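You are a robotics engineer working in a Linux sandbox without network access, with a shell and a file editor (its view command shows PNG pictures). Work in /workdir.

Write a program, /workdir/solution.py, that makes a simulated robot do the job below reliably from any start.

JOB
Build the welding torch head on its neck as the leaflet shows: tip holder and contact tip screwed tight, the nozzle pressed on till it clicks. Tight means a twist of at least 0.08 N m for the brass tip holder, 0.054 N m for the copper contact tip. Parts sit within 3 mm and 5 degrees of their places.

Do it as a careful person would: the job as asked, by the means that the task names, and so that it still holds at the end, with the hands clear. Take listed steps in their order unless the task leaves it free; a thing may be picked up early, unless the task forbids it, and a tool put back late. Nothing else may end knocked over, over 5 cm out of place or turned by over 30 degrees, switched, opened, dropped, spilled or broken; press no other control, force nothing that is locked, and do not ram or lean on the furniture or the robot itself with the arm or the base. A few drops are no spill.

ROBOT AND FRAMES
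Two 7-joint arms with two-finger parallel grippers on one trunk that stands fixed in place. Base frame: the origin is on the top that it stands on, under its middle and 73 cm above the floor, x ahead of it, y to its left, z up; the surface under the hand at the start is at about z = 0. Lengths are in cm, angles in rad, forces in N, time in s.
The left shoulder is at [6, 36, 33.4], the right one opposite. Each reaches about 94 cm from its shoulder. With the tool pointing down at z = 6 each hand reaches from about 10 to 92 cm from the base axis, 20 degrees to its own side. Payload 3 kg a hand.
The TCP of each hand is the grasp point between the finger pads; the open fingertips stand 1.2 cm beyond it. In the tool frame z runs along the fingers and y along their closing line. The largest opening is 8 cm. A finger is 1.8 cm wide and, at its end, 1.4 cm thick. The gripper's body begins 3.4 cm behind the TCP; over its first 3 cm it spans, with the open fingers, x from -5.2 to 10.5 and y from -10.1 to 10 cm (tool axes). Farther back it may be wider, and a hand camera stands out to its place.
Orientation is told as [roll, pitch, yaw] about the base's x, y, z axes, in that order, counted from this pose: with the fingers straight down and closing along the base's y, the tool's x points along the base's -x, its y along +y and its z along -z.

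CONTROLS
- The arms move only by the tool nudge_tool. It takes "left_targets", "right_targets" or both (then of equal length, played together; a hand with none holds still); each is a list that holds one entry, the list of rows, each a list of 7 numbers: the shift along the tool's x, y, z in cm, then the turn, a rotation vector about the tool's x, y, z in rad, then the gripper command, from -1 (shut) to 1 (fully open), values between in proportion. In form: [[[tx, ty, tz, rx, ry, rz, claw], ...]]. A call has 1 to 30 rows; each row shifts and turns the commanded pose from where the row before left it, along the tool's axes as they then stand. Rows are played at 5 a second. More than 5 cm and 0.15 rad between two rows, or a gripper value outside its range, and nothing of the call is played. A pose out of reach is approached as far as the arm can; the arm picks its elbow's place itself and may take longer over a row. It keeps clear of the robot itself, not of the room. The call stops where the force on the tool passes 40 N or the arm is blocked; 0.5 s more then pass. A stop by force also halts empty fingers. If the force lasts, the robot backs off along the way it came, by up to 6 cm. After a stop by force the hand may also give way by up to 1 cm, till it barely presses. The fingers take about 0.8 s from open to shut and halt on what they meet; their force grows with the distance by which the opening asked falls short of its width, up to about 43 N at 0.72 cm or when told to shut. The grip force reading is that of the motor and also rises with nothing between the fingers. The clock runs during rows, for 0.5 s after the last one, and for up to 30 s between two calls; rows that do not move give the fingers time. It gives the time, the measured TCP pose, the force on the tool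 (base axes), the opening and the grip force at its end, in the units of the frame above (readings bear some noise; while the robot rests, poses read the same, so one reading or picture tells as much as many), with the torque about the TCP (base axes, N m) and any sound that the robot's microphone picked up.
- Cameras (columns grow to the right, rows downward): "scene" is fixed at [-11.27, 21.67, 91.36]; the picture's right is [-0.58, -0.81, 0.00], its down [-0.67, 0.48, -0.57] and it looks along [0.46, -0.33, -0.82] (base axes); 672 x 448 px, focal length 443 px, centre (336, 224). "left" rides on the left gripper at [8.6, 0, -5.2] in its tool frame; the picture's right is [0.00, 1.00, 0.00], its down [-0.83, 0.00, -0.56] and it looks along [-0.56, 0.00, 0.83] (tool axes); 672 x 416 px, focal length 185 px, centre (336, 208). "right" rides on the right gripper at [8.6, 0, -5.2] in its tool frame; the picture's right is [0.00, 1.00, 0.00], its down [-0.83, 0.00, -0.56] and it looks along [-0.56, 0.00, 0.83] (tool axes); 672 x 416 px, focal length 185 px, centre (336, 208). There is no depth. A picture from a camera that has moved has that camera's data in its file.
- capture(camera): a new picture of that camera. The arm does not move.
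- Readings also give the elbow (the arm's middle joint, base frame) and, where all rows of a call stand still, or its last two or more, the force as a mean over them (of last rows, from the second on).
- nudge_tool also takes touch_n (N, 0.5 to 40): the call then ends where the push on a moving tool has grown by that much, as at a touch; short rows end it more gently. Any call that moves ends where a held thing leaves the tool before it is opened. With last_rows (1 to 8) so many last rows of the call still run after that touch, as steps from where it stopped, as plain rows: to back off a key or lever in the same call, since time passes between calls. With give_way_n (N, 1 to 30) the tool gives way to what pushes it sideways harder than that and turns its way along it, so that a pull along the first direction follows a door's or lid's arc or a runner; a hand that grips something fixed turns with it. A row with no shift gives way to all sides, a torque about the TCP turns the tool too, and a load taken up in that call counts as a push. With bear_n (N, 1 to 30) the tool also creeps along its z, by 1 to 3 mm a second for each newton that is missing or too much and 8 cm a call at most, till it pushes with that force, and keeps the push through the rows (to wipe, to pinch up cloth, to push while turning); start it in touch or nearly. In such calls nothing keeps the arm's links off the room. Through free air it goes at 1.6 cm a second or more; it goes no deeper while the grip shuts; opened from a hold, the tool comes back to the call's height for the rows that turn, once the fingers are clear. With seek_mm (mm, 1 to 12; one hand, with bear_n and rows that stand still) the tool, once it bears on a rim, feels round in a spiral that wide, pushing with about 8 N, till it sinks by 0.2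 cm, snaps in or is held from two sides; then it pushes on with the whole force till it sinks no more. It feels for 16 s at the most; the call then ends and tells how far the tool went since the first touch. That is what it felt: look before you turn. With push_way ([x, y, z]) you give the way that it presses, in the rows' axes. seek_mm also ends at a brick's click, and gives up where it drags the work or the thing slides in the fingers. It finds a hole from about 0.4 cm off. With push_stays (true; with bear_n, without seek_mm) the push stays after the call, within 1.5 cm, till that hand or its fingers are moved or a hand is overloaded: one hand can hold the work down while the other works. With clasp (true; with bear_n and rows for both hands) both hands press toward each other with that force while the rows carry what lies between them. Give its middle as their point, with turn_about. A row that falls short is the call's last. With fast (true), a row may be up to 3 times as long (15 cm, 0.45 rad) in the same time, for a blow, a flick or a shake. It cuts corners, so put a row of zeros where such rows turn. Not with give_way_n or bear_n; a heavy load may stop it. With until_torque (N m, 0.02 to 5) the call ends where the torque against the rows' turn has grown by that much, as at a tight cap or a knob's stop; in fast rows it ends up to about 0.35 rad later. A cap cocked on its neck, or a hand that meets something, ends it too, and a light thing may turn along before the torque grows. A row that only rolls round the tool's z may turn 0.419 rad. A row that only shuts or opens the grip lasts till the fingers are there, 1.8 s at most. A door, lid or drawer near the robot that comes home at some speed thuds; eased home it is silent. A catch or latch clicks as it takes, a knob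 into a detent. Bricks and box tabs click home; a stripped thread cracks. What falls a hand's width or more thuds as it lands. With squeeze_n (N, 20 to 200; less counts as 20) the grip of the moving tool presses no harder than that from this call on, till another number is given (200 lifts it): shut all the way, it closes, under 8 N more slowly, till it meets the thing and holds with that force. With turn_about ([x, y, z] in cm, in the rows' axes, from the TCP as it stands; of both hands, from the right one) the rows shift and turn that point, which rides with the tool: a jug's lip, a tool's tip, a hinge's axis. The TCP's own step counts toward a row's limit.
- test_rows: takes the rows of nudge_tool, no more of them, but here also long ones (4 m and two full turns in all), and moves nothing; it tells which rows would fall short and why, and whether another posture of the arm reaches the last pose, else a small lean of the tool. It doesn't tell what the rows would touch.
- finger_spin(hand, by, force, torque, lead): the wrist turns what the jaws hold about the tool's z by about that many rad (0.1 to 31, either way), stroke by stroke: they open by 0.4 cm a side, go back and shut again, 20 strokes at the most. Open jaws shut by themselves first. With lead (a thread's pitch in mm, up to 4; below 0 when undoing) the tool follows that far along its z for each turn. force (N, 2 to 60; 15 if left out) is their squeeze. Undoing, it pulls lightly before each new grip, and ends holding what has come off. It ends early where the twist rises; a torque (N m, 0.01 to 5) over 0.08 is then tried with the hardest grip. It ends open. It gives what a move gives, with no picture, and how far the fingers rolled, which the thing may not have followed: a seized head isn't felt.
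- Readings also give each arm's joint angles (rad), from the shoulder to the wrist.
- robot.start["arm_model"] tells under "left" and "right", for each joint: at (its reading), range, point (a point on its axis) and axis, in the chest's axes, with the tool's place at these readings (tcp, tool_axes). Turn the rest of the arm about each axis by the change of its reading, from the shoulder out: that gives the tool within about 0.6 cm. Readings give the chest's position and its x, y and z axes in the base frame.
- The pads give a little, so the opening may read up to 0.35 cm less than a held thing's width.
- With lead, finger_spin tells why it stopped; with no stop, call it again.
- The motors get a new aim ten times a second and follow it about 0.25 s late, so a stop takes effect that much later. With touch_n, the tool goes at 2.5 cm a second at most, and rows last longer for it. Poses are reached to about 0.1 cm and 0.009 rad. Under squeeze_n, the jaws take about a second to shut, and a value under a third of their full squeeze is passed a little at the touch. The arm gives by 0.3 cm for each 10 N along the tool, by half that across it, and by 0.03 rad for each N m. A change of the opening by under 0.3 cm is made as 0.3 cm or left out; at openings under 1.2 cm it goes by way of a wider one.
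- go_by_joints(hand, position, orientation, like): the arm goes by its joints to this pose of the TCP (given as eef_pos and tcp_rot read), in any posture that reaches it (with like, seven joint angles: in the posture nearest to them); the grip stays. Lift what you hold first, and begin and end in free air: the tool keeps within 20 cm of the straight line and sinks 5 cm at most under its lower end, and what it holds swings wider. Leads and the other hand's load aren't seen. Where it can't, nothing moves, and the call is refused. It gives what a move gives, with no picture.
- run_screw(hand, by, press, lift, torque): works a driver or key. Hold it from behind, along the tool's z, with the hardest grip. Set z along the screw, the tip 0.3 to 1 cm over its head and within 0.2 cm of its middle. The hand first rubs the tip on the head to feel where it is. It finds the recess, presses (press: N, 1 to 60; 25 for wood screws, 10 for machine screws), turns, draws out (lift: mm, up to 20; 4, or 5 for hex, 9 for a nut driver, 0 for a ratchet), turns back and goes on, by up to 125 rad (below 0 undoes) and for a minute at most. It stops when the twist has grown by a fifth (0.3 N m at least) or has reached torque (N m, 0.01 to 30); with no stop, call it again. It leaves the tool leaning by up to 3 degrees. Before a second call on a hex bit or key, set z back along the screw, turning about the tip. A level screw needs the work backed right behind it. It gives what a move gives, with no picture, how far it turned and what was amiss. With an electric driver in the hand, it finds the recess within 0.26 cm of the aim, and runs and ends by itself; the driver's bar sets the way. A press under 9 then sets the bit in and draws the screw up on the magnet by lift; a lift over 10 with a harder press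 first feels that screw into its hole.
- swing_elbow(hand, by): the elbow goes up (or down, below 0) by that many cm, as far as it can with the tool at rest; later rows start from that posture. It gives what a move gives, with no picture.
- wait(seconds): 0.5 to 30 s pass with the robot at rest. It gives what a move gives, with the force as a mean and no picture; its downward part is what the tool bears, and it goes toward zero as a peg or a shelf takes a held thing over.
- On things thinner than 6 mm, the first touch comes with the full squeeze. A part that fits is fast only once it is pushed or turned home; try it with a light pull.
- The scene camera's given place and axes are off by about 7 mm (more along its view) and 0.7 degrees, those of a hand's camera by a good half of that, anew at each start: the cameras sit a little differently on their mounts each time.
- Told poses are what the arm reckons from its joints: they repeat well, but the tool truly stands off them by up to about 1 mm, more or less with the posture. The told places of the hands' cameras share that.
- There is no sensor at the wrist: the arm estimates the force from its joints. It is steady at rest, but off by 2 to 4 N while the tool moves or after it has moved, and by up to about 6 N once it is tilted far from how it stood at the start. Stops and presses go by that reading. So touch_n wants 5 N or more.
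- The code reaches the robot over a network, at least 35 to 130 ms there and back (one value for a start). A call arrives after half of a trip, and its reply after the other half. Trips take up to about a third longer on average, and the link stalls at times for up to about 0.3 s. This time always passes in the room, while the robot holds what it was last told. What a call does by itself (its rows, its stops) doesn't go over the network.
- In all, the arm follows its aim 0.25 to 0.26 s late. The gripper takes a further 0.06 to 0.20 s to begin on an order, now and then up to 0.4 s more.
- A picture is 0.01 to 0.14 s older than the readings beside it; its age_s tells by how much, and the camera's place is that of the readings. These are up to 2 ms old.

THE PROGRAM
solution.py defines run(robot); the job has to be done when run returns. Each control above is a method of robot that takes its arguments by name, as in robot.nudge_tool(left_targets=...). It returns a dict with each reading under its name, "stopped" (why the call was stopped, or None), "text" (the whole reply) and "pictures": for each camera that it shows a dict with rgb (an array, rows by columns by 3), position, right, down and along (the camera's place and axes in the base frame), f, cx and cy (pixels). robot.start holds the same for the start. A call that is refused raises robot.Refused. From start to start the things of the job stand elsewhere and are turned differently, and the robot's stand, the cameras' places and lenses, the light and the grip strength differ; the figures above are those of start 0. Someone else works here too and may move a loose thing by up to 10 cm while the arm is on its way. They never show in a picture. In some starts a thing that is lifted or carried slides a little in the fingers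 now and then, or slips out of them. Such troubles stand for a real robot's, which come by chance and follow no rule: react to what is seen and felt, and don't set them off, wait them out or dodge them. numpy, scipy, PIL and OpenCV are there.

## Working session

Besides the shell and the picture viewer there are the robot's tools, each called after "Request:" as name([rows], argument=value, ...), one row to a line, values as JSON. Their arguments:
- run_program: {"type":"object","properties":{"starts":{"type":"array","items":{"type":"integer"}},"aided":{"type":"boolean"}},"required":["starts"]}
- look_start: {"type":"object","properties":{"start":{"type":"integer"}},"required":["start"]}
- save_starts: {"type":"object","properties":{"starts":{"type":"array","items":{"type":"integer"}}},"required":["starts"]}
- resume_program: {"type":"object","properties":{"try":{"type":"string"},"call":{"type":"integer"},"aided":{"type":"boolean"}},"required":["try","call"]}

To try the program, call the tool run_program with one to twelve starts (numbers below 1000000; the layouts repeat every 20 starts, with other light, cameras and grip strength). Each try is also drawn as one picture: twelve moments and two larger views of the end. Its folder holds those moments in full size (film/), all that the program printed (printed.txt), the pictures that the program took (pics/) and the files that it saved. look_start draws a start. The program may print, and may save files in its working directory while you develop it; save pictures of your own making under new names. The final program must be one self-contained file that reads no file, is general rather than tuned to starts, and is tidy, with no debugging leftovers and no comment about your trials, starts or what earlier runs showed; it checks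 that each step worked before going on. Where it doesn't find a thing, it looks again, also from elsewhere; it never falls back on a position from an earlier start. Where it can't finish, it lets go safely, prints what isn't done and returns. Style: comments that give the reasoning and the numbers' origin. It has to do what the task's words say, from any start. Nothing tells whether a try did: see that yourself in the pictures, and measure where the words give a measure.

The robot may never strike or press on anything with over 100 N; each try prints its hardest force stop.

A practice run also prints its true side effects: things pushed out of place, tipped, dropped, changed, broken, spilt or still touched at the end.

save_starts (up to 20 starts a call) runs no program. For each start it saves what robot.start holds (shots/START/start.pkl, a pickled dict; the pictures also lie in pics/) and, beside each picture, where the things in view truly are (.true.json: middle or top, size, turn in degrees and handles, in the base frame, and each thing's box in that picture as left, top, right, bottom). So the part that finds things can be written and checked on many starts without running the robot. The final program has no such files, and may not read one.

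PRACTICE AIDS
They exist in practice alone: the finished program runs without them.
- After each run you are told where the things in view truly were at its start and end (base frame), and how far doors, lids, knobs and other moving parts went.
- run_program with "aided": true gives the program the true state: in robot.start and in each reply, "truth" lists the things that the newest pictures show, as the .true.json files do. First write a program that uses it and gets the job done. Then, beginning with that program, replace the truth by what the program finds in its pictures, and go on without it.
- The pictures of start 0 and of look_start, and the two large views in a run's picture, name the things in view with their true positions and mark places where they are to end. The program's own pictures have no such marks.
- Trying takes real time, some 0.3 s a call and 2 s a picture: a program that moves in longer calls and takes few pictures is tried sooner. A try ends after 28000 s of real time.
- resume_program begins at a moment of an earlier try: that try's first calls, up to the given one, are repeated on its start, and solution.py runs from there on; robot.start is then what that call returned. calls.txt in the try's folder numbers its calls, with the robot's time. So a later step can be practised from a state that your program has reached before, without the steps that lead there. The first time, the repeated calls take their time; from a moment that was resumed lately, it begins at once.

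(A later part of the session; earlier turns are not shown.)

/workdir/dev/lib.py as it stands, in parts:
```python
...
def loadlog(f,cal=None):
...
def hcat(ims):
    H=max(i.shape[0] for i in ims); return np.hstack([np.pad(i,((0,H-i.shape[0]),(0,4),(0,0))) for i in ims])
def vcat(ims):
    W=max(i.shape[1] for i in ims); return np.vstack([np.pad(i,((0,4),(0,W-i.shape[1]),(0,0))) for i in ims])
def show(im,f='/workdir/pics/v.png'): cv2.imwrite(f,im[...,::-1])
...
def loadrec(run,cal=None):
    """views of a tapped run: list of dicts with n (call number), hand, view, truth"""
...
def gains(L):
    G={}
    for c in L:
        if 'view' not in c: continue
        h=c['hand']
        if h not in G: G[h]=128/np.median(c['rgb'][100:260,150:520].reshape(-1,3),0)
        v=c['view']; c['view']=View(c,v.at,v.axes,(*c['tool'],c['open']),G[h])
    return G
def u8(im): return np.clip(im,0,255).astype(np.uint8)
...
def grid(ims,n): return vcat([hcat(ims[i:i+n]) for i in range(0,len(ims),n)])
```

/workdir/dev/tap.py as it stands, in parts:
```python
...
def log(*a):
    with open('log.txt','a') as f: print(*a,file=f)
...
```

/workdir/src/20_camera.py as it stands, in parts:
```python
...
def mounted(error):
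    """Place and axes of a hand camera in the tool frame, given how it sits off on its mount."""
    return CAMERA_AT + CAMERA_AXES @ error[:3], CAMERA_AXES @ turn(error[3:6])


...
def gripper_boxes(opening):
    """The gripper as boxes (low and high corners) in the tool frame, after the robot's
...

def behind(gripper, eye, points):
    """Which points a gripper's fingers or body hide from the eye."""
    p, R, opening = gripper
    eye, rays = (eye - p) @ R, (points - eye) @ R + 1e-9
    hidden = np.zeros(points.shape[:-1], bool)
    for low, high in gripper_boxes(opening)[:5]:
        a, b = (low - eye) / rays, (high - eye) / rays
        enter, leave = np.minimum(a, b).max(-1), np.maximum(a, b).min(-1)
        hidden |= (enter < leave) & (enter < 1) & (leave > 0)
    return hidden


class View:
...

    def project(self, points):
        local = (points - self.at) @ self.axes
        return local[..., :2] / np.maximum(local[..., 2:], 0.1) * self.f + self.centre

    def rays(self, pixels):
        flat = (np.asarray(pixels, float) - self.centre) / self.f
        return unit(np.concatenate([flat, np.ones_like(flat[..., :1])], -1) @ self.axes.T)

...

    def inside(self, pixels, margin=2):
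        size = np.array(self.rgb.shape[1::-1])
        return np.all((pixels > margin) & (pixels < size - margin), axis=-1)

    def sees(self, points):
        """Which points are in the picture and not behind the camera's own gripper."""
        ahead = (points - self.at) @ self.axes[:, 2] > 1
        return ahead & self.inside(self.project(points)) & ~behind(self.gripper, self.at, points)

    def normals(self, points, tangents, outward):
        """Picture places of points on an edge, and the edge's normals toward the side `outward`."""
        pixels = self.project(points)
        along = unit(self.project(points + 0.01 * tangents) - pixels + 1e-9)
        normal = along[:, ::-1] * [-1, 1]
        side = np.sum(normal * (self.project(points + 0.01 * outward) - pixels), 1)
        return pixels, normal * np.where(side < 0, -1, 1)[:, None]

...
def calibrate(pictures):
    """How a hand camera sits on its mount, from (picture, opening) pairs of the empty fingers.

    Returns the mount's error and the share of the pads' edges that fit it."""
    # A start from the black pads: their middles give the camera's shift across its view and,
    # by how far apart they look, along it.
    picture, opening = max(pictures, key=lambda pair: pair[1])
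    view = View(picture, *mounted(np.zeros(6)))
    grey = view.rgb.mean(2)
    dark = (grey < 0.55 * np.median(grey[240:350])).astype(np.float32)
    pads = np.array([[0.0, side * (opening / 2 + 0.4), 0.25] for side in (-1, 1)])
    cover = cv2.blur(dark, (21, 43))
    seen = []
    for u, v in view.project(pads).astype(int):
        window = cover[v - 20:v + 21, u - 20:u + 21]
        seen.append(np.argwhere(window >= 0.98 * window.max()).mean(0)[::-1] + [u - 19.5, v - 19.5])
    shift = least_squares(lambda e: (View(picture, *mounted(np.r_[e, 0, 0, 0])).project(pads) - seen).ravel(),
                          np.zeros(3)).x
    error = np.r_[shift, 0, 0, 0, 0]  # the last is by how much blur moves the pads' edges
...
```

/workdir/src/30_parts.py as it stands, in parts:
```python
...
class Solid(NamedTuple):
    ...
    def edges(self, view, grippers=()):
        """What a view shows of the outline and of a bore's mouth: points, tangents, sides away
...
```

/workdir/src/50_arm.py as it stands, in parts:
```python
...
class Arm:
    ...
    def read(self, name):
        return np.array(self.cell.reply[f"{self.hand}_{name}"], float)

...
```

```bash
cd /workdir; cat src/30_parts.py src/40_joints.py src/50_arm.py
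```

```text
# ---------------------------------------------------------------- the parts, and finding them

GREY = np.full(3, 1 / 3)
# Each colour's mix of red, green and blue is nil on anything grey; its hue is in degrees.
COLOURS = {"brass": (np.array([0.5, 0.5, -1.0]), 45), "copper": (np.array([1.0, -0.3, -0.7]), 22),
           "red": (np.array([1.0, -0.7, -0.3]), 8), "grey": (GREY, None)}


class Shape:
    """A turned part: (height, radius) up its outside, the radii of the mouths of its bores at the
    bottom and at the top, and where its bottom end belongs. All were measured in pictures."""

    def __init__(self, name, colour, profile, bores, seat):
        self.name, self.bores, self.seat = name, bores, seat
        self.tint, self.hue = COLOURS[colour]
        self.length, self.radius = profile[-1][0], max(r for _, r in profile)
        closed = np.array([(0, 0), *profile, (self.length, 0)])
        self.s, self.r = closed[:, 0] - self.length / 2, closed[:, 1]
        self.reversible = bores[0] == bores[1] and profile[0][1] == profile[-1][1]


RING = Shape("insulator ring", "grey", [(0, 0.975), (1.2, 0.975)], (0.65, 0.65), 7.0)
HOLDER = Shape("tip holder", "brass", [(0, 0.7), (2.52, 0.7), (2.6, 0.62)], (0.48, 0.35), 8.2)
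DIFFUSER = Shape("gas diffuser", "red", [(0, 0.975), (2.2, 0.975)], (0.77, 0.77), 8.2)
TIP = Shape("contact tip", "copper", [(0, 0.21), (0.1, 0.3), (0.7, 0.3), (0.7, 0.5), (2.45, 0.5), (3.1, 0.27)],
            (0, 0), 10.1)
NOZZLE = Shape("gas nozzle", "grey", [(0, 1.23), (5.2, 1.23), (7.8, 0.93)], (1.04, 0.78), 5.5)
PARTS = (RING, HOLDER, DIFFUSER, TIP, NOZZLE)  # in the leaflet's order
# The neck's brass end: the shoulder that takes the ring, and the threaded stud.
NECK = Shape("neck", "brass", [(0, 0.575), (1.2, 0.575), (1.2, 0.4), (1.9, 0.4), (2.0, 0.3)], (0, 0), 7.0)


class Solid(NamedTuple):
    """A shape with the place of its middle, and its axis from the bottom end to the top."""
    shape: Shape
    at: np.ndarray
    axis: np.ndarray

    def point(self, height):
        return self.at + np.multiply.outer(np.asarray(height) - self.shape.length / 2, self.axis)

    def out_of(self, p, R):
        """From the frame of a tool at this pose into the base frame."""
        return Solid(self.shape, p + R @ self.at, R @ self.axis)

    def into(self, p, R):
        return Solid(self.shape, (self.at - p) @ R, self.axis @ R)

    def flipped(self):
        return Solid(self.shape, self.at, -self.axis)

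    def contains(self, points):
        s = (points - self.at) @ self.axis
        r = np.linalg.norm(points - self.at - s[..., None] * self.axis, axis=-1)
        return r < np.interp(s, self.shape.s, self.shape.r, 0, 0) - 0.03

    def edges(self, view, grippers=()):
        """What a view shows of the outline and of a bore's mouth: points, tangents, sides away
        from the part's own surface, and which of them belong to the mouth."""
        shape, axis = self.shape, self.axis
        height = (view.at - self.at) @ axis
        front = view.at - self.at - height * axis
        distance, front = np.linalg.norm(front), unit(front + 1e-9)
        aside = np.cross(axis, front)

        def radial(angle):
            return np.multiply.outer(np.cos(angle), front) + np.multiply.outer(np.sin(angle), aside)

        rows = []  # height, radius, angle, tangent (round, along, out), side (out, along), mouth
        s, r = shape.s, shape.r
        ds, dr = unit(np.column_stack([np.diff(s), np.diff(r)])).T
        round_ = np.linspace(0, 2 * np.pi, 36, endpoint=False)
        facing = (ds * (distance * np.cos(round_)[:, None] - r[1:]) - dr * (height - s[1:])) > 0
        for i in range(1, len(ds)):
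            # A rim is outline where only one of the two faces that meet in it is turned to the eye.
            rows += [(s[i], r[i], a, 1, 0, 0, ds[i - 1] + ds[i], -dr[i - 1] - dr[i], 0)
                     for a in round_[facing[:, i - 1] != facing[:, i]][::1 if r[i] > 0.45 else 2]]
            # A cone or cylinder is outline along the two lines where the line of sight grazes it.
            graze = (r[i] + dr[i] / max(ds[i], 1e-9) * (height - s[i])) / max(distance, 1e-9)
            if ds[i] > 0 and abs(graze) < 1:
                n = int((s[i + 1] - s[i]) / (0.2 * shape.radius) + 0.5)
                rows += [(s[i] + t * (s[i + 1] - s[i]), r[i] + t * (r[i + 1] - r[i]), sign * np.arccos(graze),
                          0, ds[i], dr[i], ds[i], -dr[i], 0) for t in (np.arange(n) + 0.5) / max(n, 1) for sign in (1, -1)]
        for end, bore in zip((-1, 1), shape.bores):
            if bore and end * height - shape.length / 2 > 0.3 * distance:
                rows += [(end * shape.length / 2, bore, a, 1, 0, 0, -1, 0, 1) for a in round_[::2]]
        table = np.array(rows)
        out, round_ = radial(table[:, 2]), radial(table[:, 2] + np.pi / 2)
        points = self.at + table[:, :1] * axis + table[:, 1:2] * out
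        tangents = table[:, 3:4] * round_ + table[:, 4:5] * axis + table[:, 5:6] * out
        sides, mouth = table[:, 6:7] * out + table[:, 7:8] * axis, table[:, 8] > 0
        sight = points + np.linspace(-2, 2, 20)[:, None, None] * unit(view.at - points)
        keep = view.sees(points) & (mouth | ~self.contains(sight).any(0))
        for gripper in grippers:
            keep &= ~behind(gripper, view.at, points)
        return points[keep], tangents[keep], sides[keep], mouth[keep]

    def step(self, slopes, mouth):
        """The step sought across an edge, from the colours' slopes away from the part's surface.

        A mouth is dark. At the outline a colour fades, while a grey part may be lighter or
        darker than what lies behind it."""
        outline = np.abs(slopes @ GREY) if self.shape.hue is None else -slopes @ self.shape.tint
        return np.where(mouth, -slopes @ GREY, outline)

    def has_its_colour(self, view):
        """Whether the side turned to the camera has the part's hue, or none if it is grey."""
        middle = self.point(np.linspace(0.25, 0.75, 9) * self.shape.length)
        front = unit(np.cross(self.axis, np.cross(view.at - self.at, self.axis)))
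        rgb = np.median(sample(view.rgb, view.project(middle + 0.85 * self.shape.radius * front)), 0)
        hue, saturation, _ = cv2.cvtColor(rgb.reshape(1, 1, 3), cv2.COLOR_RGB2HSV).ravel()
        if self.shape.hue is None:
            return saturation < 0.3
        return saturation > 0.25 and abs((hue - self.shape.hue + 180) % 360 - 180) < 11


def search(guesses, views, shifts, blur=1.0):
    """Try each guess at each shift. Returns (score, solid) for each guess, the best first.

    The score is the mean cosine between the picture's gradient and the edge's normal, so it
    hardly depends on the light; gradients no steeper than the grain count for little."""
    scores, counts = np.zeros((2, len(guesses), len(shifts)))
    for view in views:
        smooth = cv2.GaussianBlur(view.rgb, (0, 0), blur)
        slope_x, slope_y = (cv2.Sobel(smooth, cv2.CV_32F, *d, ksize=1) / 2 for d in ((1, 0), (0, 1)))
        for k, guess in enumerate(guesses):
            points, tangents, sides, mouth = guess.edges(view)
            if len(points) < 8:
                continue
            normals = view.normals(points, tangents, sides)[1]
            pixels = view.project(points + shifts[:, None])
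            gx, gy = sample(slope_x, pixels), sample(slope_y, pixels)
            across_edge = guess.step(gx * normals[:, :1] + gy * normals[:, 1:], mouth)
            along_edge = guess.step(gx * normals[:, 1:] - gy * normals[:, :1], mouth)
            scores[k] += np.sum(across_edge / np.sqrt(across_edge ** 2 + along_edge ** 2 + 16 / blur), 1)
            counts[k] += len(points)
    scores /= np.maximum(counts, 20)
    found = [(row.max(), guess._replace(at=guess.at + shifts[row.argmax()])) for row, guess in zip(scores, guesses)]
    return sorted(found, key=lambda pair: -pair[0])


def refine(solid, views, axes, spread, reaches=(3, 2, 1.5), grippers=()):
    """Fit a solid to the edges in the views. `spread` is how far it is expected to be off: three
    shifts along and three turns about `axes`. Returns it, and the share of its edges that fit."""
    def moved(e):
        return axes @ (e[:3] * spread[:3]), turn(axes @ (e[3:] * spread[3:]))

    guess, e, spread = solid, np.zeros(6), np.asarray(spread)
    for reach in reaches:
        found, count = [], 0
        shift, R = moved(e)
        for view in views:
            points, tangents, sides, mouth = solid.edges(view, grippers)
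            if len(points) < 8:
                continue
            pixels, normals = view.normals(points, tangents, sides)
            edges, steep = view.find_edges(pixels, normals, reach, lambda s: solid.step(s, mouth[:, None]))
            keep = steep > 2.5  # grey levels a pixel; the grain reaches about 1.5
            # A mouth's edge is a chamfer, whose look changes with the light, so it weighs less.
            weight = np.minimum(steep / 8, 1) * np.where(mouth, 0.5, 1)
            found.append((view, (points[keep] - solid.at) @ R, edges[keep], normals[keep], weight[keep]))
            count += len(points)

        def misses(e, weighted):
            shift, R = moved(e)
            return np.concatenate([np.zeros(0)] + [
                np.sum((view.project(guess.at + shift + local @ R.T) - edge) * normal, 1) * weight ** weighted
                for view, local, edge, normal, weight in found])

        # Neighbouring edge points err alike, so each counts as good to 1 px only. Far ones are
        # weighed down afresh in each round.
        for _ in range(4):
            miss = misses(e, True)
            slopes = np.column_stack([(misses(e + 1e-3 * d, True) - miss) / 1e-3 for d in np.eye(6)])
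            trust = 1 / (1 + (misses(e, False) / (0.3 * reach)) ** 2)
            e = e - np.linalg.solve(slopes.T * trust @ slopes + np.eye(6), slopes.T * trust @ miss + e)
        shift, R = moved(e)
        solid = Solid(guess.shape, guess.at + shift, R @ guess.axis)
    return solid, np.sum(np.abs(misses(e, False)) < 0.8) / max(count, 20)


# ---------------------------------------------------------------- the arm's joints

class Joints:
    """One arm's kinematics, from the model that the robot gives. Postures come in batches."""

    def __init__(self, start, hand):
        model = start["arm_model"][hand]
        chest, origin = np.array(start["chest axes"]).T, np.array(start["chest position"])
        self.rest, self.range = np.array(model["at"]), np.array(model["range"])
        self.points = np.array(model["point"]) @ chest.T + origin
        self.axes = unit(np.array(model["axis"]) @ chest.T)
        self.tcp = chest @ model["tcp"] + origin
        self.tool = turn(rotvec_of(chest @ np.array(model["tool_axes"]).T))
        self.shoulder = self.points[0]

    def forward(self, q):
        """The TCP, the tool's axes, and a point and the axis of each joint."""
        turns = turn(((q - self.rest)[..., None] * self.axes).reshape(-1, 3)).reshape(-1, 7, 3, 3)
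        R, shift = np.tile(np.eye(3), (len(q), 1, 1)), np.zeros((len(q), 3))
        points, axes = np.empty((2, len(q), 7, 3))
        for i in range(7):
            points[:, i], axes[:, i] = R @ self.points[i] + shift, R @ self.axes[i]
            R = R @ turns[:, i]
            shift = points[:, i] - R @ self.points[i]
        return R @ self.tcp + shift, R @ self.tool, points, axes

    def solve(self, p, R, q, lean):
        """Newton's method from postures q, with the elbow `lean` cm to the left of the upright
        plane through shoulder and wrist (None: as it is). Returns the postures and which of
        them reach the pose."""
        left = unit(np.cross(UP, p - 20 * R[:, 2] - self.shoulder))
        if lean is None:
            lean = (self.forward(q)[2][:, 3] - self.shoulder) @ left
        for _ in range(30):
            at, tool, points, axes = self.forward(q)
            miss = np.column_stack([(p - at) / 30, rotvec_of(R @ tool.transpose(0, 2, 1)),
                                    (lean - (points[:, 3] - self.shoulder) @ left) / 30])
            elbow = np.cross(axes, points[:, 3:4] - points) @ left * (np.arange(7) < 3)
            J = np.concatenate([np.cross(axes, at[:, None] - points) / 30, axes, elbow[..., None] / 30], 2)
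            step = np.linalg.solve(J @ J.transpose(0, 2, 1) + 1e-3 * np.eye(7), J @ miss[..., None])[..., 0]
            q = q + step / np.maximum(1, 2 * np.abs(step).max(1, keepdims=True))
            q = np.clip(q, self.range[:, 0] + 0.08, self.range[:, 1] - 0.08)
            if np.abs(step).max() < 1e-3:
                break
        return q, np.linalg.norm(miss[:, :6], axis=1) < 3e-3

    def postures(self, p, R, near):
        """Postures that reach a pose, the easiest first: joints mid-range, elbow upright, and
        not far from `near`."""
        out = p - 20 * R[:, 2] - self.shoulder  # the wrist lies 20 cm behind the TCP
        bearing = self.axes[0, 2] * np.arctan2(out[1], out[0])
        lean, roll = np.meshgrid([0.0, -7, 7, -14, 14], [-2.7, -0.8, 1.1])
        seeds = np.array([[bearing, 0.3, 0, 2.3, 0, 0.7, r] for r in roll.ravel()])
        q, reached = self.solve(p, R, seeds, lean.ravel())
        strain = (q - self.range.mean(1)) / np.ptp(self.range, axis=1) * 2
        cost = (np.sum(strain ** 8 + 0.02 * (q - near) ** 2, 1) + 0.1 * q[:, 2] ** 2
                + 0.3 * (lean.ravel() / 14) ** 2)
        found = []
        for i in np.argsort(cost):
            if reached[i] and all(np.abs(q[i] - other).max() > 0.15 for other in found):
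                found.append(q[i])
        return found


# ---------------------------------------------------------------- moving an arm

class Trouble(Exception):
    """A step went wrong, in a way that a fresh attempt may mend."""


TRAVEL_Z = 21.0  # over the finished head (13.3) with 5 cm of nozzle out of the fingers
HIGH_Z = 35.0    # over the leaflets (26.5), also where a move by joints sinks its 5 cm
# At rest the hand is high out to its own side, and the shoulder's housing, which stands out
# along the second joint's axis, is turned away from the work.
REST = np.array([-1.75, 0.1, 1.3, 1.9, -0.1, 1.28, -0.5])


class Arm:
    """One arm with its gripper and camera."""

    def __init__(self, cell, hand):
        self.cell, self.hand = cell, hand
        self.joints = Joints(cell.robot.start, hand)
        self.side = np.sign(self.joints.shoulder[1])
        self.claw = 1.0
        self.mount = np.zeros(6)
        self.resting = False
        self.held = None  # the Solid between the fingers, in the tool frame

    def read(self, name):
        return np.array(self.cell.reply[f"{self.hand}_{name}"], float)

    @property
    def p(self):
        return self.read("eef_pos")

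    @property
    def R(self):
        return Rotation.from_euler("xyz", self.read("tcp_rot")).as_matrix() @ TOOL_DOWN

    @property
    def opening(self):
        return float(self.read("opening"))

    def call(self, control, **arguments):
        """Run a control, keep its readings, and return why it stopped, if it did."""
        self.resting = False
        self.cell.reply = getattr(self.cell.robot, control)(**arguments)
        return self.cell.reply["stopped"]

    def play(self, rows, **options):
        for i in range(0, len(rows), 30):
            chunk = [[*map(float, row), self.claw] for row in rows[i:i + 30]]
            stopped = self.call("nudge_tool", **{f"{self.hand}_targets": [chunk]}, **options)
            if stopped:
                return stopped
        return None

    def rows(self, p, R, step):
        """Rows of equal length along the straight line to a pose."""
        shift, twist = p - self.p, rotvec_of(self.R.T @ R)
        n = int(np.ceil(max(np.linalg.norm(shift) / step, np.linalg.norm(twist) / 0.12, 1)))
        return [np.r_[shift @ self.R @ turn(twist * i / n), twist] / n for i in range(n)]

    def move(self, p, R=None, **options):
        """Go straight to a pose through free air; three still rows let the arm settle."""
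        R = self.R if R is None else R
        stopped = self.play(self.rows(p, R, 3.0) + [np.zeros(6)] * 3, **options)
        self.check_hold()
        if stopped or np.linalg.norm(self.p - p) > 0.4 or angle_between(self.R, R) > 0.04:
            raise Trouble(f"the {self.hand} hand did not get where it was sent")

    def feel(self, p, R=None, force=7.0):
        """Go slowly toward a pose until something pushes back; true if it did.

        The force estimate wanders by up to 4 N on the move, so 7 N is a sure touch."""
        R = self.R if R is None else R
        return bool(self.play(self.rows(p, R, 0.3) + [np.zeros(6)] * 2, touch_n=force))

    def rise(self, z):
        if self.p[2] < z - 1:
            self.move(np.r_[self.p[:2], z])

    def jump(self, p, R, postures):
        """Go by joints in the first of these postures whose way is clear; true if there was one."""
        now = self.read("joint angles")
        for q in postures:
            way = self.joints.forward(now + np.linspace(0, 1, 17)[:, None] * (q - now))[:2]
            room = [self.cell.room.clearance(*pose, self.opening, self.held) for pose in zip(*way)]
            if min(room) < min(2.0, room[0] - 0.3, room[-1] - 0.3):
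                continue
            try:
                stopped = self.call("go_by_joints", hand=self.hand, position=p.tolist(), like=q.tolist(),
                                    orientation=Rotation.from_matrix(R @ TOOL_DOWN).as_euler("xyz").tolist())
            except self.cell.robot.Refused:
                continue
            self.check_hold()
            if stopped:
                raise Trouble(f"the {self.hand} arm was stopped on its way")
            return True
        return False

    def postures(self, p, R):
        return self.joints.postures(p, R, self.read("joint angles"))

    def travel(self, p, R, then=None):
        """Go up, across and down to a pose, in a posture that also suits the pose `then`."""
        if np.linalg.norm(self.p - p) < 6 and angle_between(self.R, R) < 0.5:
            return self.move(p, R)
        for z in (TRAVEL_Z, HIGH_Z):
            over = np.r_[p[:2], max(p[2], z)]
            self.rise(z)
            postures = self.postures(over, R)
            if postures:
                suits = self.joints.solve(*(then or (p, R)), np.array(postures), None)[1]
                if self.jump(over, R, [q for q, good in zip(postures, suits) if good]):
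                    break
        else:
            self.move(over, R)
        self.move(p, R)

    def rest(self):
        """Out of the other arm's way and out of its pictures."""
        if not self.resting:
            (p,), (R,), _, _ = self.joints.forward(REST[None])
            self.rise(TRAVEL_Z)
            if not self.jump(p, R, [REST]):
                self.rise(HIGH_Z)
                if not self.jump(p, R, [REST]):
                    self.move(p, R)
            self.resting = True

    def set_opening(self, width):
        self.claw = float(np.clip(width / 4 - 1, -1, 1))
        self.play([np.zeros(6)])

    def shut(self, force):
        self.claw = -1.0
        self.play([np.zeros(6)], squeeze_n=force)

    def check_hold(self):
        """Shut fingers close further once the part has left them."""
        if self.held and self.opening < 0.5:
            name, self.held = self.held.shape.name, None
            raise Trouble(f"the {name} slipped out of the fingers")

    def picture(self):
        return self.cell.robot.capture(camera=self.hand)["pictures"][self.hand]

    def look(self):
        """A picture from the settled arm, with the camera placed by its own calibration."""
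        at, axes = mounted(self.mount)
        return View(self.picture(), self.p + self.R @ at, self.R @ axes, (self.p, self.R, self.opening))
```

```bash
cd /workdir; cat dev/lib.py dev/tap.py dev/s1.py dev/t3.py dev/layouts.py
```

```text
import glob,pickle,sys
for _f in sorted(glob.glob('/workdir/src/*.py')): exec(compile(open(_f).read(),_f,'exec'))
np.set_printoptions(precision=3,suppress=True,linewidth=170)
def loadlog(f,cal=None):
    L=pickle.load(open(f,'rb')); E={}
    for h in ('left','right'):
        P=[(c,c['open']) for c in L if c['hand']==h and c['tag']=='cal']
        if P: E[h],q=calibrate(P); print(h,E[h],round(q,2))
        elif cal: E[h]=cal[h]
    for c in L:
        if c['hand'] in E:
            p,R=c['tool']; a,A=mounted(E[c['hand']]); c['view']=View(c,p+R@a,R@A)
    return L,E
def rect(v,P,axis,w,lo,hi,S=150):
    """rectify onto plane through axis facing camera, with grid"""
    P=np.array(P,float); axis=unit(np.array(axis,float)); e=unit(np.cross(axis,v.at-P))
    xs=np.arange(-w,w,1/S)+.5/S; zs=np.arange(hi,lo,-1/S)-.5/S
    X=P+xs[None,:,None]*e+zs[:,None,None]*axis
    im=cv2.remap(v.rgb,(v.project(X)-.5).astype(np.float32),None,cv2.INTER_CUBIC)
    for x in np.arange(-int(w*2)/2,w,.5):
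        for z in np.arange(np.ceil(lo*2)/2,hi,.5):
            cv2.circle(im,(int((x+w)*S),int((hi-z)*S)),2 if (x%1==0 and z%1==0) else 1,(255,0,0),-1)
    for z in np.arange(np.ceil(lo),hi): cv2.putText(im,'%g'%z,(2,int((hi-z)*S)+4),0,.45,(255,255,0),1)
    return im
def hcat(ims):
    H=max(i.shape[0] for i in ims); return np.hstack([np.pad(i,((0,H-i.shape[0]),(0,4),(0,0))) for i in ims])
def vcat(ims):
    W=max(i.shape[1] for i in ims); return np.vstack([np.pad(i,((0,4),(0,W-i.shape[1]),(0,0))) for i in ims])
def show(im,f='/workdir/pics/v.png'): cv2.imwrite(f,im[...,::-1])
def zoom(v,P,size=4,n=400,up=(0,0,1)):
    P=np.asarray(P,float); a=unit(P-v.at); r=unit(np.cross(a,up)); d=np.cross(a,r)
    g=(np.arange(n)+.5-n/2)/n*size; X=P+g[None,:,None]*r+g[:,None,None]*d
    return cv2.remap(v.rgb,(v.project(X)-.5).astype(np.float32),None,cv2.INTER_CUBIC)
def plane(v,O,ex,ey,xr,yr,S=40,grid=1):
    xs=np.arange(xr[0],xr[1],1/S)+.5/S; ys=np.arange(yr[0],yr[1],1/S)+.5/S
    X=np.array(O,float)+xs[None,:,None]*np.array(ex)+ys[:,None,None]*np.array(ey)
    im=cv2.remap(v.rgb,(v.project(X)-.5).astype(np.float32),None,cv2.INTER_CUBIC)
    if grid:
      for x in np.arange(np.ceil(xr[0]),xr[1],grid):
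        for y in np.arange(np.ceil(yr[0]),yr[1],grid):
            cv2.circle(im,(int((x-xr[0])*S),int((y-yr[0])*S)),3 if (x%5==0 and y%5==0) else 1,(255,255,0) if x==0 or y==0 else (255,0,0),-1)
    return im
def loadrec(run,cal=None):
    """views of a tapped run: list of dicts with n (call number), hand, view, truth"""
    start,rec=pickle.load(open(f'/workdir/runs/{run}/rec.pkl','rb')); last=start; L=[]
    for i,(n,k,r) in enumerate(rec):
        if isinstance(r,tuple) or n=='test_rows': continue
        if n=='capture':
            h=k['camera']; c=dict(r['pictures'][h]); c['rgb']=cv2.imdecode(c['rgb'],1); c['hand']=h; c['n']=i+1; c['truth']=r.get('truth',[])
            if h!='scene':
                c['tool']=(np.array(last[h+'_eef_pos']),Rotation.from_euler('xyz',last[h+'_tcp_rot']).as_matrix()@TOOL_DOWN); c['open']=last[h+'_opening']
            L.append(c)
        else: last=r
    E={}
    for h in ('left','right'):
        P=[(c,c['open']) for c in L if c['hand']==h][:3]
        if cal: E[h]=cal[h]
        elif P: E[h],q=calibrate(P); E[h+'q']=round(q,2)
    for c in L:
        if c['hand'] in E:
            p,R=c['tool']; a,A=mounted(E[c['hand']]); c['view']=View(c,p+R@a,R@A,(p,R,c['open']))
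    return L,E
def tru(c,name):
    for t in c['truth']:
        if t['name'].endswith(name): return t
def gains(L):
    G={}
    for c in L:
        if 'view' not in c: continue
        h=c['hand']
        if h not in G: G[h]=128/np.median(c['rgb'][100:260,150:520].reshape(-1,3),0)
        v=c['view']; c['view']=View(c,v.at,v.axes,(*c['tool'],c['open']),G[h])
    return G
def u8(im): return np.clip(im,0,255).astype(np.uint8)
def overlay(v,solids,P=None,size=5,n=250,text='',grippers=()):
    P=solids[0].at if P is None else np.asarray(P,float)
    u=v.project(P); d=max((P-v.at)@v.axes[:,2],1); w=size*v.f/d; s=n/w
    M=np.array([[s,0,n/2-s*(u[0]-.5)-.5],[0,s,n/2-s*(u[1]-.5)-.5]])
    im=u8(cv2.warpAffine(v.rgb,M,(n,n),flags=cv2.INTER_CUBIC))
    for so,col in zip(solids,((0,255,0),(255,0,255),(0,255,255),(255,255,0))):
        pts=so.edges(v,grippers)[0]
        for q in (v.project(pts)-u)*s+n/2-.5: cv2.circle(im,(int(q[0]*8),int(q[1]*8)),8,col,-1,cv2.LINE_AA,3)
    for i,t in enumerate(text.split('\n')): cv2.putText(im,t,(2,12+13*i),0,.4,(255,255,0),1)
    return im
def grid(ims,n): return vcat([hcat(ims[i:i+n]) for i in range(0,len(ims),n)])


# ---- development only: records every call
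import pickle as _pk, time as _tm, traceback as _tb
np.set_printoptions(precision=3, suppress=True, linewidth=200)
def log(*a):
    with open('log.txt','a') as f: print(*a,file=f)
class _Tap:
    def __init__(s,r): s._r=r; s.start=r.start; s.Refused=r.Refused; s.rec=[]
    def __getattr__(s,n):
        def f(**k):
            short={a:(b if 'targets' not in a else '%d rows'%len(b[0])) for a,b in k.items() if a not in('like','orientation','position','hand','camera')}
            try: r=getattr(s._r,n)(**k)
            except s.Refused as e:
                s.rec.append((n,k,('refused',str(e)))); log('#%d'%len(s.rec),n,'REFUSED',np.round(k.get('position',0),1),e); raise
            c=dict(r); c['pictures']={a:dict(b,rgb=cv2.imencode('.png',b['rgb'])[1]) for a,b in r.get('pictures',{}).items()}
            s.rec.append((n,k,c))
            h=k.get('hand') or k.get('camera') or ('left' if 'left_targets' in k else 'right')
            if n=='capture': log('#%d'%len(s.rec),'capture',h,' '.join('%s %s/%s'%(t['name'].split()[-1],t['centre'],t.get('tilt')) for t in r.get('truth',[]) if t['name'].split()[-1] in('ring','holder','diffuser','tip','nozzle')))
            elif n=='test_rows': log('#%d'%len(s.rec),n,r['text'][:150])
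            else: log('#%d'%len(s.rec),n[:5],h,'t',r['t'],'p',r[h+'_eef_pos'],r[h+'_tcp_rot'],'op',r[h+'_opening'],'F',r[h+'_wrist_force'],short,(r['stopped'] or '')[:110],r.get('heard',''),r.get('fingers rolled',''))
            return r
        return f
_run=run
def run(robot):
    t=_Tap(robot)
    try: _run(t)
    finally: _pk.dump((robot.start,t.rec),open('rec.pkl','wb'))
class NoRoom:
    def clearance(s,p,R,o,h): return p[2]-27 if p[0]>32 else p[2]-15
class Cell: pass
def run(robot):
    c=Cell(); c.robot=robot; c.reply=robot.start; c.room=NoRoom()
    arms=[Arm(c,h) for h in ('left','right')]
    for a in arms: a.rise(HIGH_Z)
    for a in arms: a.rest()
    for a in arms:
        s=a.side
        R=frame([-0.56,0,-0.83],np.array([-1.,0,0]))
        a.travel(np.array([24,-10*s,30.]),R)
        for w in (1.2,4,8): a.set_opening(w); a.picture()
        a.move(np.array([41,12*s,30.]),R); a.picture()
        a.rise(HIGH_Z); a.rest()
exec(open('/workdir/dev/lib.py').read())
import time
L,E=loadlog('runs/009_start1/log.pkl'); gains(L)
print([(i,c['tag']) for i,c in enumerate(L)])
ims=[]
def do(tag,so,spread,size=5,sl=slice(None)):
    V=[c['view'] for c in L if c['tag']==tag][sl]
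    t=time.time(); f,q=refine(so,V,np.eye(3),spread,(5,3,2,1.5)); print(tag,f.at,f.axis,q,round(time.time()-t,2),[f.has_its_colour(v) for v in V])
    for v in V[:3]: ims.append(overlay(v,[f],size=size))
do('neck',Solid(NECK,np.array([32,-3,8.]),UP),[.5,.5,.5,.001,.001,.001])
do('tip',Solid(TIP,np.array([16.5,19.8,.5]),heading(np.radians(110))),[.5,.5,.5,.2,.2,.2])
do('ring',Solid(RING,np.array([15.1,6.8,.6]),UP),[.5,.5,.5,.2,.2,.2])
do('diff',Solid(DIFFUSER,np.array([25.4,4.5,1.1]),UP),[.5,.5,.5,.2,.2,.2])
do('nozzle',Solid(NOZZLE,np.array([32.3,-17.7,1.23]),heading(np.radians(-102))),[.5,.5,.5,.2,.2,.2],10)
show(grid(ims,5))
import json,glob,numpy as np
def layout(s):
    T={}
    for f in glob.glob(f'/workdir/shots/{s}/pics/*.true.json')+glob.glob(f'/workdir/shots/{s}/*.true.json'):
        d=json.load(open(f))
        d=d if isinstance(d,list) else d.get('things',d)
        for t in d: T.setdefault(t['name'],t)
    return T
if __name__=='__main__':
    T=layout(0); print(json.dumps(T['brass tip holder'])); print(json.dumps(T['torch head leaflet']))
    for s in range(20):
        T=layout(s); o=f'{s:2d}'
        for n,k in (('contact tip rack','rack'),('insulator ring','ring'),('gas diffuser','dif'),('brass tip holder','hol'),('copper contact tip','tip'),('gas nozzle','noz'),('torch head leaflet','leaf'),('pink parts pad','pad')):
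            t=T.get(n)
            if t is None: o+=f' {k} -'; continue
            c=[v for kk,v in t.items() if kk in('middle','center','centre','pos','position')]
            c=c[0] if c else None
            o+=f' {k} {c[0]:.1f},{c[1]:.1f}' if c else str(t)
            if k in('hol','tip','noz','leaf'): o+='/%s'%[round(v) for kk,v in t.items() if 'yaw' in kk or 'turn' in kk]
        print(o)
```

```bash
cd /workdir; python dev/layouts.py; python - <<'E'
exec(open('/workdir/dev/lib.py').read())
L,E=loadrec('023_start52'); G=gains(L); print(E,G)
show(vcat([hcat([u8(L[i]['view'].rgb) for i in r]) for r in ((2,3),(6,7))]))
E
```

```text
{"name": "brass tip holder", "centre": [34.9, -13.9, 0.7], "size": [1.4, 1.4, 2.6], "yaw": 74.0, "tilt": 90, "foot_top_z": [0.0, 1.4], "box": [335, 234, 347, 242]}
{"name": "torch head leaflet", "centre": [55.4, -0.9, 13.3], "size": [42.0, 19.3, 26.5], "yaw": -89.0, "tilt": 0, "foot_top_z": [0.0, 26.5], "box": [158, 78, 341, 279]}
 0 rack - ring 27.8,2.9 dif 12.9,-3.3 hol 34.9,-13.9/[74] tip 39.4,-22.5/[16] noz 28.4,-23.5/[87] leaf 55.4,-0.9/[-89] pad 35.0,-39.5
 1 rack - ring 15.1,6.8 dif 25.4,4.5 hol 37.4,-1.3/[62] tip 16.5,19.8/[110] noz 32.3,-17.7/[-12] leaf 54.0,-2.3/[-90] pad 30.0,-34.5
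 2 rack - ring 30.5,1.2 dif 42.2,-4.6 hol 41.3,8.7/[-170] tip 36.4,4.9/[145] noz 23.5,2.0/[180] leaf 60.4,2.8/[-87] pad 35.0,-39.5
 3 rack 26.0,0.5 ring 35.2,-5.9 dif 27.0,-7.7 hol 35.0,24.9/[-82] tip 44.6,4.2/[16] noz 19.5,-5.5/[-11] leaf 60.0,8.1/[-84] pad 35.0,-24.5
 4 rack - ring 11.8,14.5 dif 23.8,23.0 hol 20.2,-21.3/[-152] tip 40.9,5.7/[39] noz 34.7,15.1/[-48] leaf 56.0,1.5/[-90] pad -
 5 rack 26.0,5.5 ring 18.1,2.1 dif 31.3,34.5 hol 24.6,20.3/[-61] tip 29.6,16.7/[170] noz 18.6,10.3/[1] leaf 53.4,20.9/[-92] pad 35.0,-19.5
 6 rack - ring 18.1,-2.2 dif 27.9,-10.0 hol 24.9,7.8/[-111] tip 24.3,2.1/[-138] noz 14.2,7.3/[-34] leaf 52.9,5.3/[-86] pad -
 7 rack - ring 26.9,-8.0 dif 25.9,-13.6 hol 24.9,5.7/[-171] tip 40.1,-9.3/[135] noz 32.9,10.6/[45] leaf 57.5,-8.5/[-91] pad 30.0,-39.5
 8 rack - ring 36.9,-5.9 dif 29.0,-22.3 hol 33.2,-14.2/[9] tip 20.8,-24.9/[144] noz 13.2,1.7/[147] leaf 53.0,1.5/[-93] pad 30.0,-39.5
 9 rack - ring 37.8,-5.6 dif 30.3,-15.3 hol 35.6,-15.8/[11] tip 27.7,-11.1/[177] noz 22.6,0.0/[-77] leaf 54.3,-5.9/[-93] pad 30.0,-39.5
10 rack - ring 34.7,23.9 dif 25.8,-3.8 hol 24.4,22.4/[-123] tip 40.7,1.9/[-86] noz 13.8,19.3/[30] leaf 57.8,14.4/[-99] pad 35.0,-19.5
11 rack 26.0,-4.5 ring 12.5,6.6 dif 37.0,-9.6 hol 42.4,11.4/[169] tip 32.5,21.0/[-84] noz 21.1,6.8/[135] leaf 58.7,-6.0/[-92] pad 35.0,-29.5
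12 rack - ring 37.2,12.8 dif 32.3,-10.4 hol 23.7,6.5/[41] tip - noz 20.9,0.0/[118] leaf 52.9,2.2/[-96] pad -
13 rack - ring 29.7,11.8 dif 20.8,12.1 hol 24.9,4.1/[-175] tip 18.8,-13.0/[82] noz 34.5,-4.6/[-118] leaf 54.4,15.5/[-98] pad 30.0,-29.5
14 rack - ring 19.0,-8.4 dif 31.3,-1.7 hol 43.1,11.7/[159] tip 29.1,-14.4/[-144] noz 23.4,6.1/[-34] leaf 59.1,5.5/[-89] pad 35.0,-29.5
15 rack - ring 23.2,10.5 dif 41.9,8.8 hol 25.4,-8.3/[74] tip 20.4,-9.1/[-127] noz 45.2,-13.7/[-62] leaf 61.5,-3.9/[-89] pad 35.0,-39.5
16 rack 26.0,-4.5 ring 33.3,12.8 dif 43.2,-7.1 hol 43.5,-13.4/[93] tip 28.8,5.9/[-26] noz 21.7,3.0/[-86] leaf 58.2,3.8/[-91] pad 35.0,-29.5
17 rack 26.0,0.5 ring 22.0,6.4 dif 43.9,-1.4 hol 27.8,24.8/[175] tip 27.5,8.9/[120] noz 16.0,-8.3/[75] leaf 61.1,3.4/[-87] pad 35.0,-24.5
18 rack 26.0,-4.5 ring 38.5,13.7 dif 39.4,20.6 hol 34.9,-4.4/[-113] tip 26.9,7.1/[22] noz 18.0,7.7/[167] leaf 58.2,-3.6/[-91] pad 35.0,-29.5
19 rack 26.0,5.5 ring 21.7,35.7 dif 30.9,13.8 hol 31.6,6.8/[-180] tip 38.8,-3.2/[119] noz 12.9,5.8/[30] leaf 58.7,17.1/[-95] pad 35.0,-19.5
{'left': array([ 0.395,  0.5  ,  0.285,  0.003, -0.005,  0.001]), 'leftq': np.float64(0.93), 'right': array([-0.443,  1.034, -0.853,  0.073,  0.   ,  0.002]), 'rightq': np.float64(0.07)} {'left': array([1.008, 0.859, 0.78 ]), 'right': array([1.016, 0.948, 0.908])}
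```

View /workdir/pics/v.png

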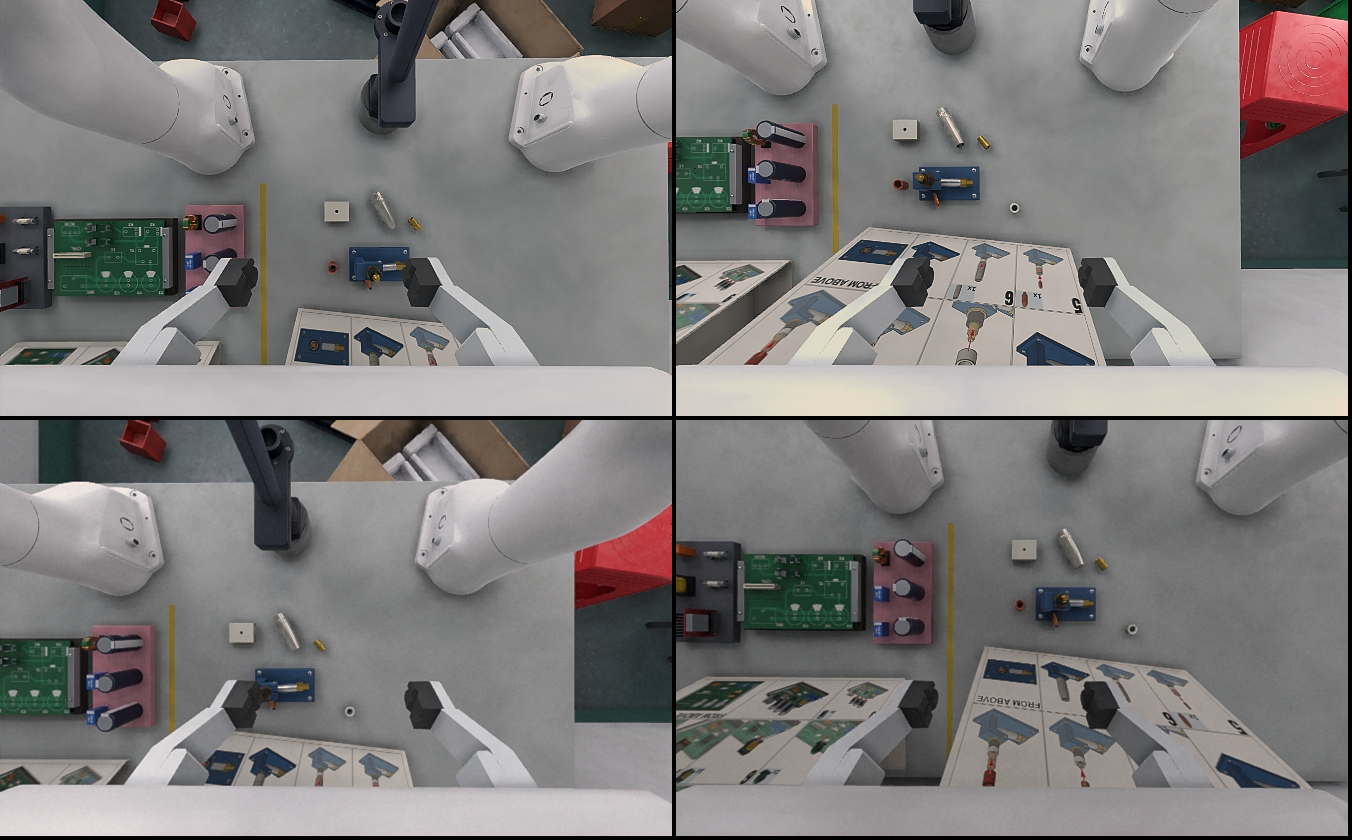

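View /workdir/start0/pics/000_scene.png

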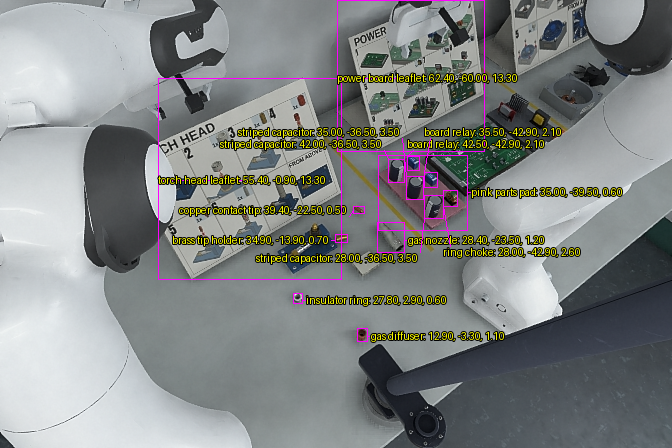

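```bash
cd /workdir; cp -r src src_old; python - <<'E'
import re
s=open('src/20_camera.py').read()
a=s.index('def behind(gripper'); b=s.index('    def project(self')
s=s[:a]+'''def behind(screen, eye, points):
    """Which points are hidden from the eye by a screen: (place, axes, boxes in that frame)."""
    p, R, boxes = screen
    eye, rays = (eye - p) @ R, (points - eye) @ R + 1e-9
    hidden = np.zeros(points.shape[:-1], bool)
    for low, high in boxes:
        a, b = (low - eye) / rays, (high - eye) / rays
        enter, leave = np.minimum(a, b).max(-1), np.maximum(a, b).min(-1)
        hidden |= (enter < leave) & (enter < 1) & (leave > 0)
    return hidden


class View:
    """A picture with the place and axes (right, down, along) of its camera, and the screens
    known to stand in it. `gain` turns the bench's colour into a mid grey."""

    def __init__(self, picture, at, axes, screens=(), gain=1.0):
        self.rgb = (picture["rgb"] * gain).astype(np.float32)
        self.f = picture["f"]
        self.centre = np.array([picture["cx"], picture["cy"]])
        self.at, self.axes, self.screens = at, axes, list(screens)

'''+s[b:]
a=s.index('    def rays(self'); b=s.index('    def inside(self')
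s=s[:a]+s[b:]
a=s.index('    def sees(self'); b=s.index('    def normals(self')
s=s[:a]+'''    def sees(self, points):
        """Which points are in the picture and behind no screen."""
        seen = ((points - self.at) @ self.axes[:, 2] > 1) & self.inside(self.project(points))
        for screen in self.screens:
            seen &= ~behind(screen, self.at, points)
        return seen

'''+s[b:]
s=s.replace('''    # by how far apart they look, along it.
    picture, opening = max(pictures, key=lambda pair: pair[1])
    view = View(picture, *mounted(np.zeros(6)))
    grey = view.rgb.mean(2)
    dark = (grey < 0.55 * np.median(grey[240:350])).astype(np.float32)
''','''    # by how far apart they look, along it. Only the pads are dark against every background.
    picture, opening = max(pictures, key=lambda pair: pair[1])
    view = View(picture, *mounted(np.zeros(6)))
    greys = [other["rgb"].mean(2) for other, width in pictures if width > opening - 0.2]
    dark = np.all([grey < 0.55 * np.median(grey[240:350]) for grey in greys], 0).astype(np.float32)
''')
open('src/20_camera.py','w').write(s)
s=open('src/30_parts.py').read()
s=s.replace('def edges(self, view, grippers=()):','def edges(self, view):').replace('''        for gripper in grippers:
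            keep &= ~behind(gripper, view.at, points)
''','').replace('reaches=(3, 2, 1.5), grippers=()):','reaches=(3, 2, 1.5)):').replace('solid.edges(view, grippers)','solid.edges(view)')
open('src/30_parts.py','w').write(s)
s=open('dev/lib.py').read()
s=s.replace("c['view']=View(c,p+R@a,R@A,(p,R,c['open']))","c['view']=View(c,p+R@a,R@A,[(p,R,gripper_boxes(c['open'])[:5])])")
s=s.replace("(*c['tool'],c['open']),G[h])","[(*c['tool'],gripper_boxes(c['open'])[:5])],G[h])").replace("text='',grippers=()):","text=''):").replace("so.edges(v,grippers)","so.edges(v)")
s=s.replace("if c['hand']==h][:3]","if c['hand']==h][:4]")
open('dev/lib.py','w').write(s)
E
python - <<'E'
exec(open('/workdir/dev/lib.py').read())
for s in (43,45,49,50,52,55,59):
    L,E=loadrec(f'023_start{s}'); print(s,E)
E
cat dev/p2.py dev/p7.py | head -60
```

```text
43 {'left': array([0.069, 0.202, 0.023, 0.001, 0.003, 0.   ]), 'leftq': np.float64(1.0), 'right': array([-0.086,  0.154,  0.473,  0.007, -0.006, -0.007]), 'rightq': np.float64(1.0)}
45 {'left': array([-0.117, -0.031, -0.51 , -0.001,  0.003,  0.003]), 'leftq': np.float64(0.97), 'right': array([ 0.079, -0.206, -0.62 , -0.001,  0.008, -0.004]), 'rightq': np.float64(0.99)}
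49 {'left': array([ 0.017, -0.163, -0.579, -0.004,  0.003,  0.001]), 'leftq': np.float64(0.98), 'right': array([-0.046,  0.366, -0.109, -0.003, -0.006, -0.001]), 'rightq': np.float64(0.97)}
50 {'left': array([-0.475,  0.173, -0.335, -0.005,  0.005,  0.001]), 'leftq': np.float64(0.98), 'right': array([0.056, 0.117, 0.563, 0.013, 0.004, 0.006]), 'rightq': np.float64(1.0)}
52 {'left': array([ 0.393,  0.506,  0.288,  0.003, -0.005,  0.001]), 'leftq': np.float64(0.93), 'right': array([ 0.176,  0.281,  0.078,  0.001, -0.004, -0.004]), 'rightq': np.float64(0.97)}
55 {'left': array([ 0.132,  0.064, -0.311,  0.003,  0.004,  0.002]), 'leftq': np.float64(1.0), 'right': array([-0.028, -0.05 ,  0.018,  0.001,  0.002,  0.01 ]), 'rightq': np.float64(1.0)}
59 {'left': array([ 0.04 , -0.272,  0.965,  0.001,  0.001, -0.003]), 'leftq': np.float64(0.97), 'right': array([ 0.194,  0.143, -0.464, -0.005, -0.007, -0.006]), 'rightq': np.float64(0.99)}
def job(robot,b):
    N=np.array([37,12,0.]); Z=np.array([0,0,1.]); h='right'; l='left'
    b.go(h,N+Z*20)
    a=np.radians(-123); c=np.array([24.4,22.4,0]); g=c-hd(a)*(1.3-0.38); R=Rm(yaw=a)
    b.jump(h,g+Z*18,R); b.go(h,g+Z*10,claw=W(3.5))
    for k in range(2):
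        t=truth(tr(b,h,'holder'),'holder')
        a=np.radians(t['yaw']); c=np.r_[t['centre'][:2],0]; g=c-hd(a)*(1.3-0.38); R=Rm(yaw=a)
        if np.linalg.norm((b.pose(h)[0]-g)[:2])>1: b.go(h,b.pose(h)[0]*[1,1,0]+Z*18); b.jump(h,g+Z*18,R)
        b.go(h,g+Z*5,R)
    b.go(h,g+Z*1.35); b.cap(h,'holder')
    b.grip(h,-1,squeeze_n=25); b.go(h,g+Z*18); b.cap(h,'heldA')
    H=np.array([36,0,22.]); RA=frame([0,1,-1],[0,-1,-1]); RB=frame([0,-1,-1],[0,1,-1])
    b.jump(h,H,RA); b.go(h,H,RA); b.cap(h,'heldA')
    G=H+RA@[-2.3,0,0.65]
    b.jump(l,[34,24,30],Rm()); b.cap(l,'cal'); b.grip(l,0); b.cap(l,'cal'); b.grip(l,-0.7); b.cap(l,'cal'); b.grip(l,W(3.5))
    b.jump(l,G-RB[:,2]*7,RB)
    for d in (6,3,0):
        b.go(l,G-RB[:,2]*d,RB); tr(b,l,'holder')
    b.cap(h,'heldA')
    b.grip(l,-1,squeeze_n=25); b.cap(l,'both'); b.grip(h,W(3.5)); b.cap(l,'heldB')
    b.go(h,H-RA[:,2]*3); b.cap(h,'other'); b.go(h,H-RA[:,2]*7); tr(b,l,'holder'); b.go(h,[38,-40,36],still=0)
    b.jump(l,N+Z*20,Rm(yaw=-0.5)); b.go(l,N+Z*12.2); tr(b,l,'holder','ring')
def job(robot,b):
    N=np.array([37,12,0.]); h='right'; l='left'
    J=Joints(MODEL[0],l); p=np.array([46,59,40.]); R=down(0.5)
    Q,ok=J.solve(p,R,np.array([[-1.8,.2,1.3,2.,0,1.1,0]]),np.array([7.])); log(Q,ok)
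    b.r=robot.go_by_joints(hand=l,position=list(p),orientation=list(rpy(R)),like=list(Q[0])); log(b.r['left_joint angles'])
    c=np.array([13.8,19.3,0]); R=Rm(yaw=np.radians(120))
    b.jump(h,c+Z*16,R); b.go(h,c+Z*6,claw=W(4.6)); tr(b,h,'nozzle'); b.go(h,c+Z*1.4); b.grip(h,-1,squeeze_n=25); b.go(h,c+Z*16)
    c=np.array([19,-3,0]); b.go(h,c+Z*16,Rm(yaw=np.radians(100))); b.go(h,c+Z*1.4); b.grip(h,W(4.6)); b.go(h,c+Z*6); tr(b,h,'nozzle'); b.go(h,c+Z*16)
    pick_hand(b,h,l,np.array([25.9,-2.5,0]),np.radians(206),3.1,0.62,0.5,3,'contact tip',zt=1.3,gap=2.3)
    b.jump(l,N+Z*20,Rm(yaw=-0.5)); b.go(l,N+Z*14.3); tr(b,l,'contact tip')
    b.go(l,N+[0,0,12.5],touch_n=6,step=0.2,still=0); st(b,l); tr(b,l,'contact tip')
```

```bash
cd /workdir; python - <<'E'
exec(open('/workdir/dev/lib.py').read())
L,E=loadlog('runs/009_start1/log.pkl'); gains(L)
V=[c['view'] for c in L if c['tag']=='neck']; print([v.at for v in V])
B=[((-3.5,-3.9,0),(3.5,8.4,.7)),((-1.6,-3.9,0),(1.6,2.2,5)),((-1,2.2,1.5),(1,7.5,4))]
ims=[]
L2,E=loadrec('023_start52'); gains(L2)
for v in V[:4]+[L2[3]['view'],L2[7]['view']]:
    P=np.array([32,-2,3.]); n=440; size=16
    u=v.project(P); d=max((P-v.at)@v.axes[:,2],1); w=size*v.f/d; s=n/w
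    M=np.array([[s,0,n/2-s*(u[0]-.5)-.5],[0,s,n/2-s*(u[1]-.5)-.5]])
    im=u8(cv2.warpAffine(v.rgb,M,(n,n),flags=cv2.INTER_CUBIC)*1.4)
    for lo,hi in B:
        C=np.array([[x,y,hi[2]] for x,y in ((lo[0],lo[1]),(hi[0],lo[1]),(hi[0],hi[1]),(lo[0],hi[1]))])+[32,-3,0]
        cv2.polylines(im,[np.int32((v.project(C)-u)*s+n/2)],True,(0,255,0),1)
    ims.append(im)
show(grid(ims,3))
E
```

```text
left [ 0.022  0.142  0.115  0.001  0.004 -0.002] 1.0
right [-0.129  0.224 -0.216 -0.001 -0.002  0.003] 0.97
[array([23.497, -3.192, 16.568]), array([26.151, -9.232, 16.479]), array([ 32.387, -11.598,  16.504]), array([38.42 , -8.675, 16.544]), array([25.956,  3.111, 16.494])]
```

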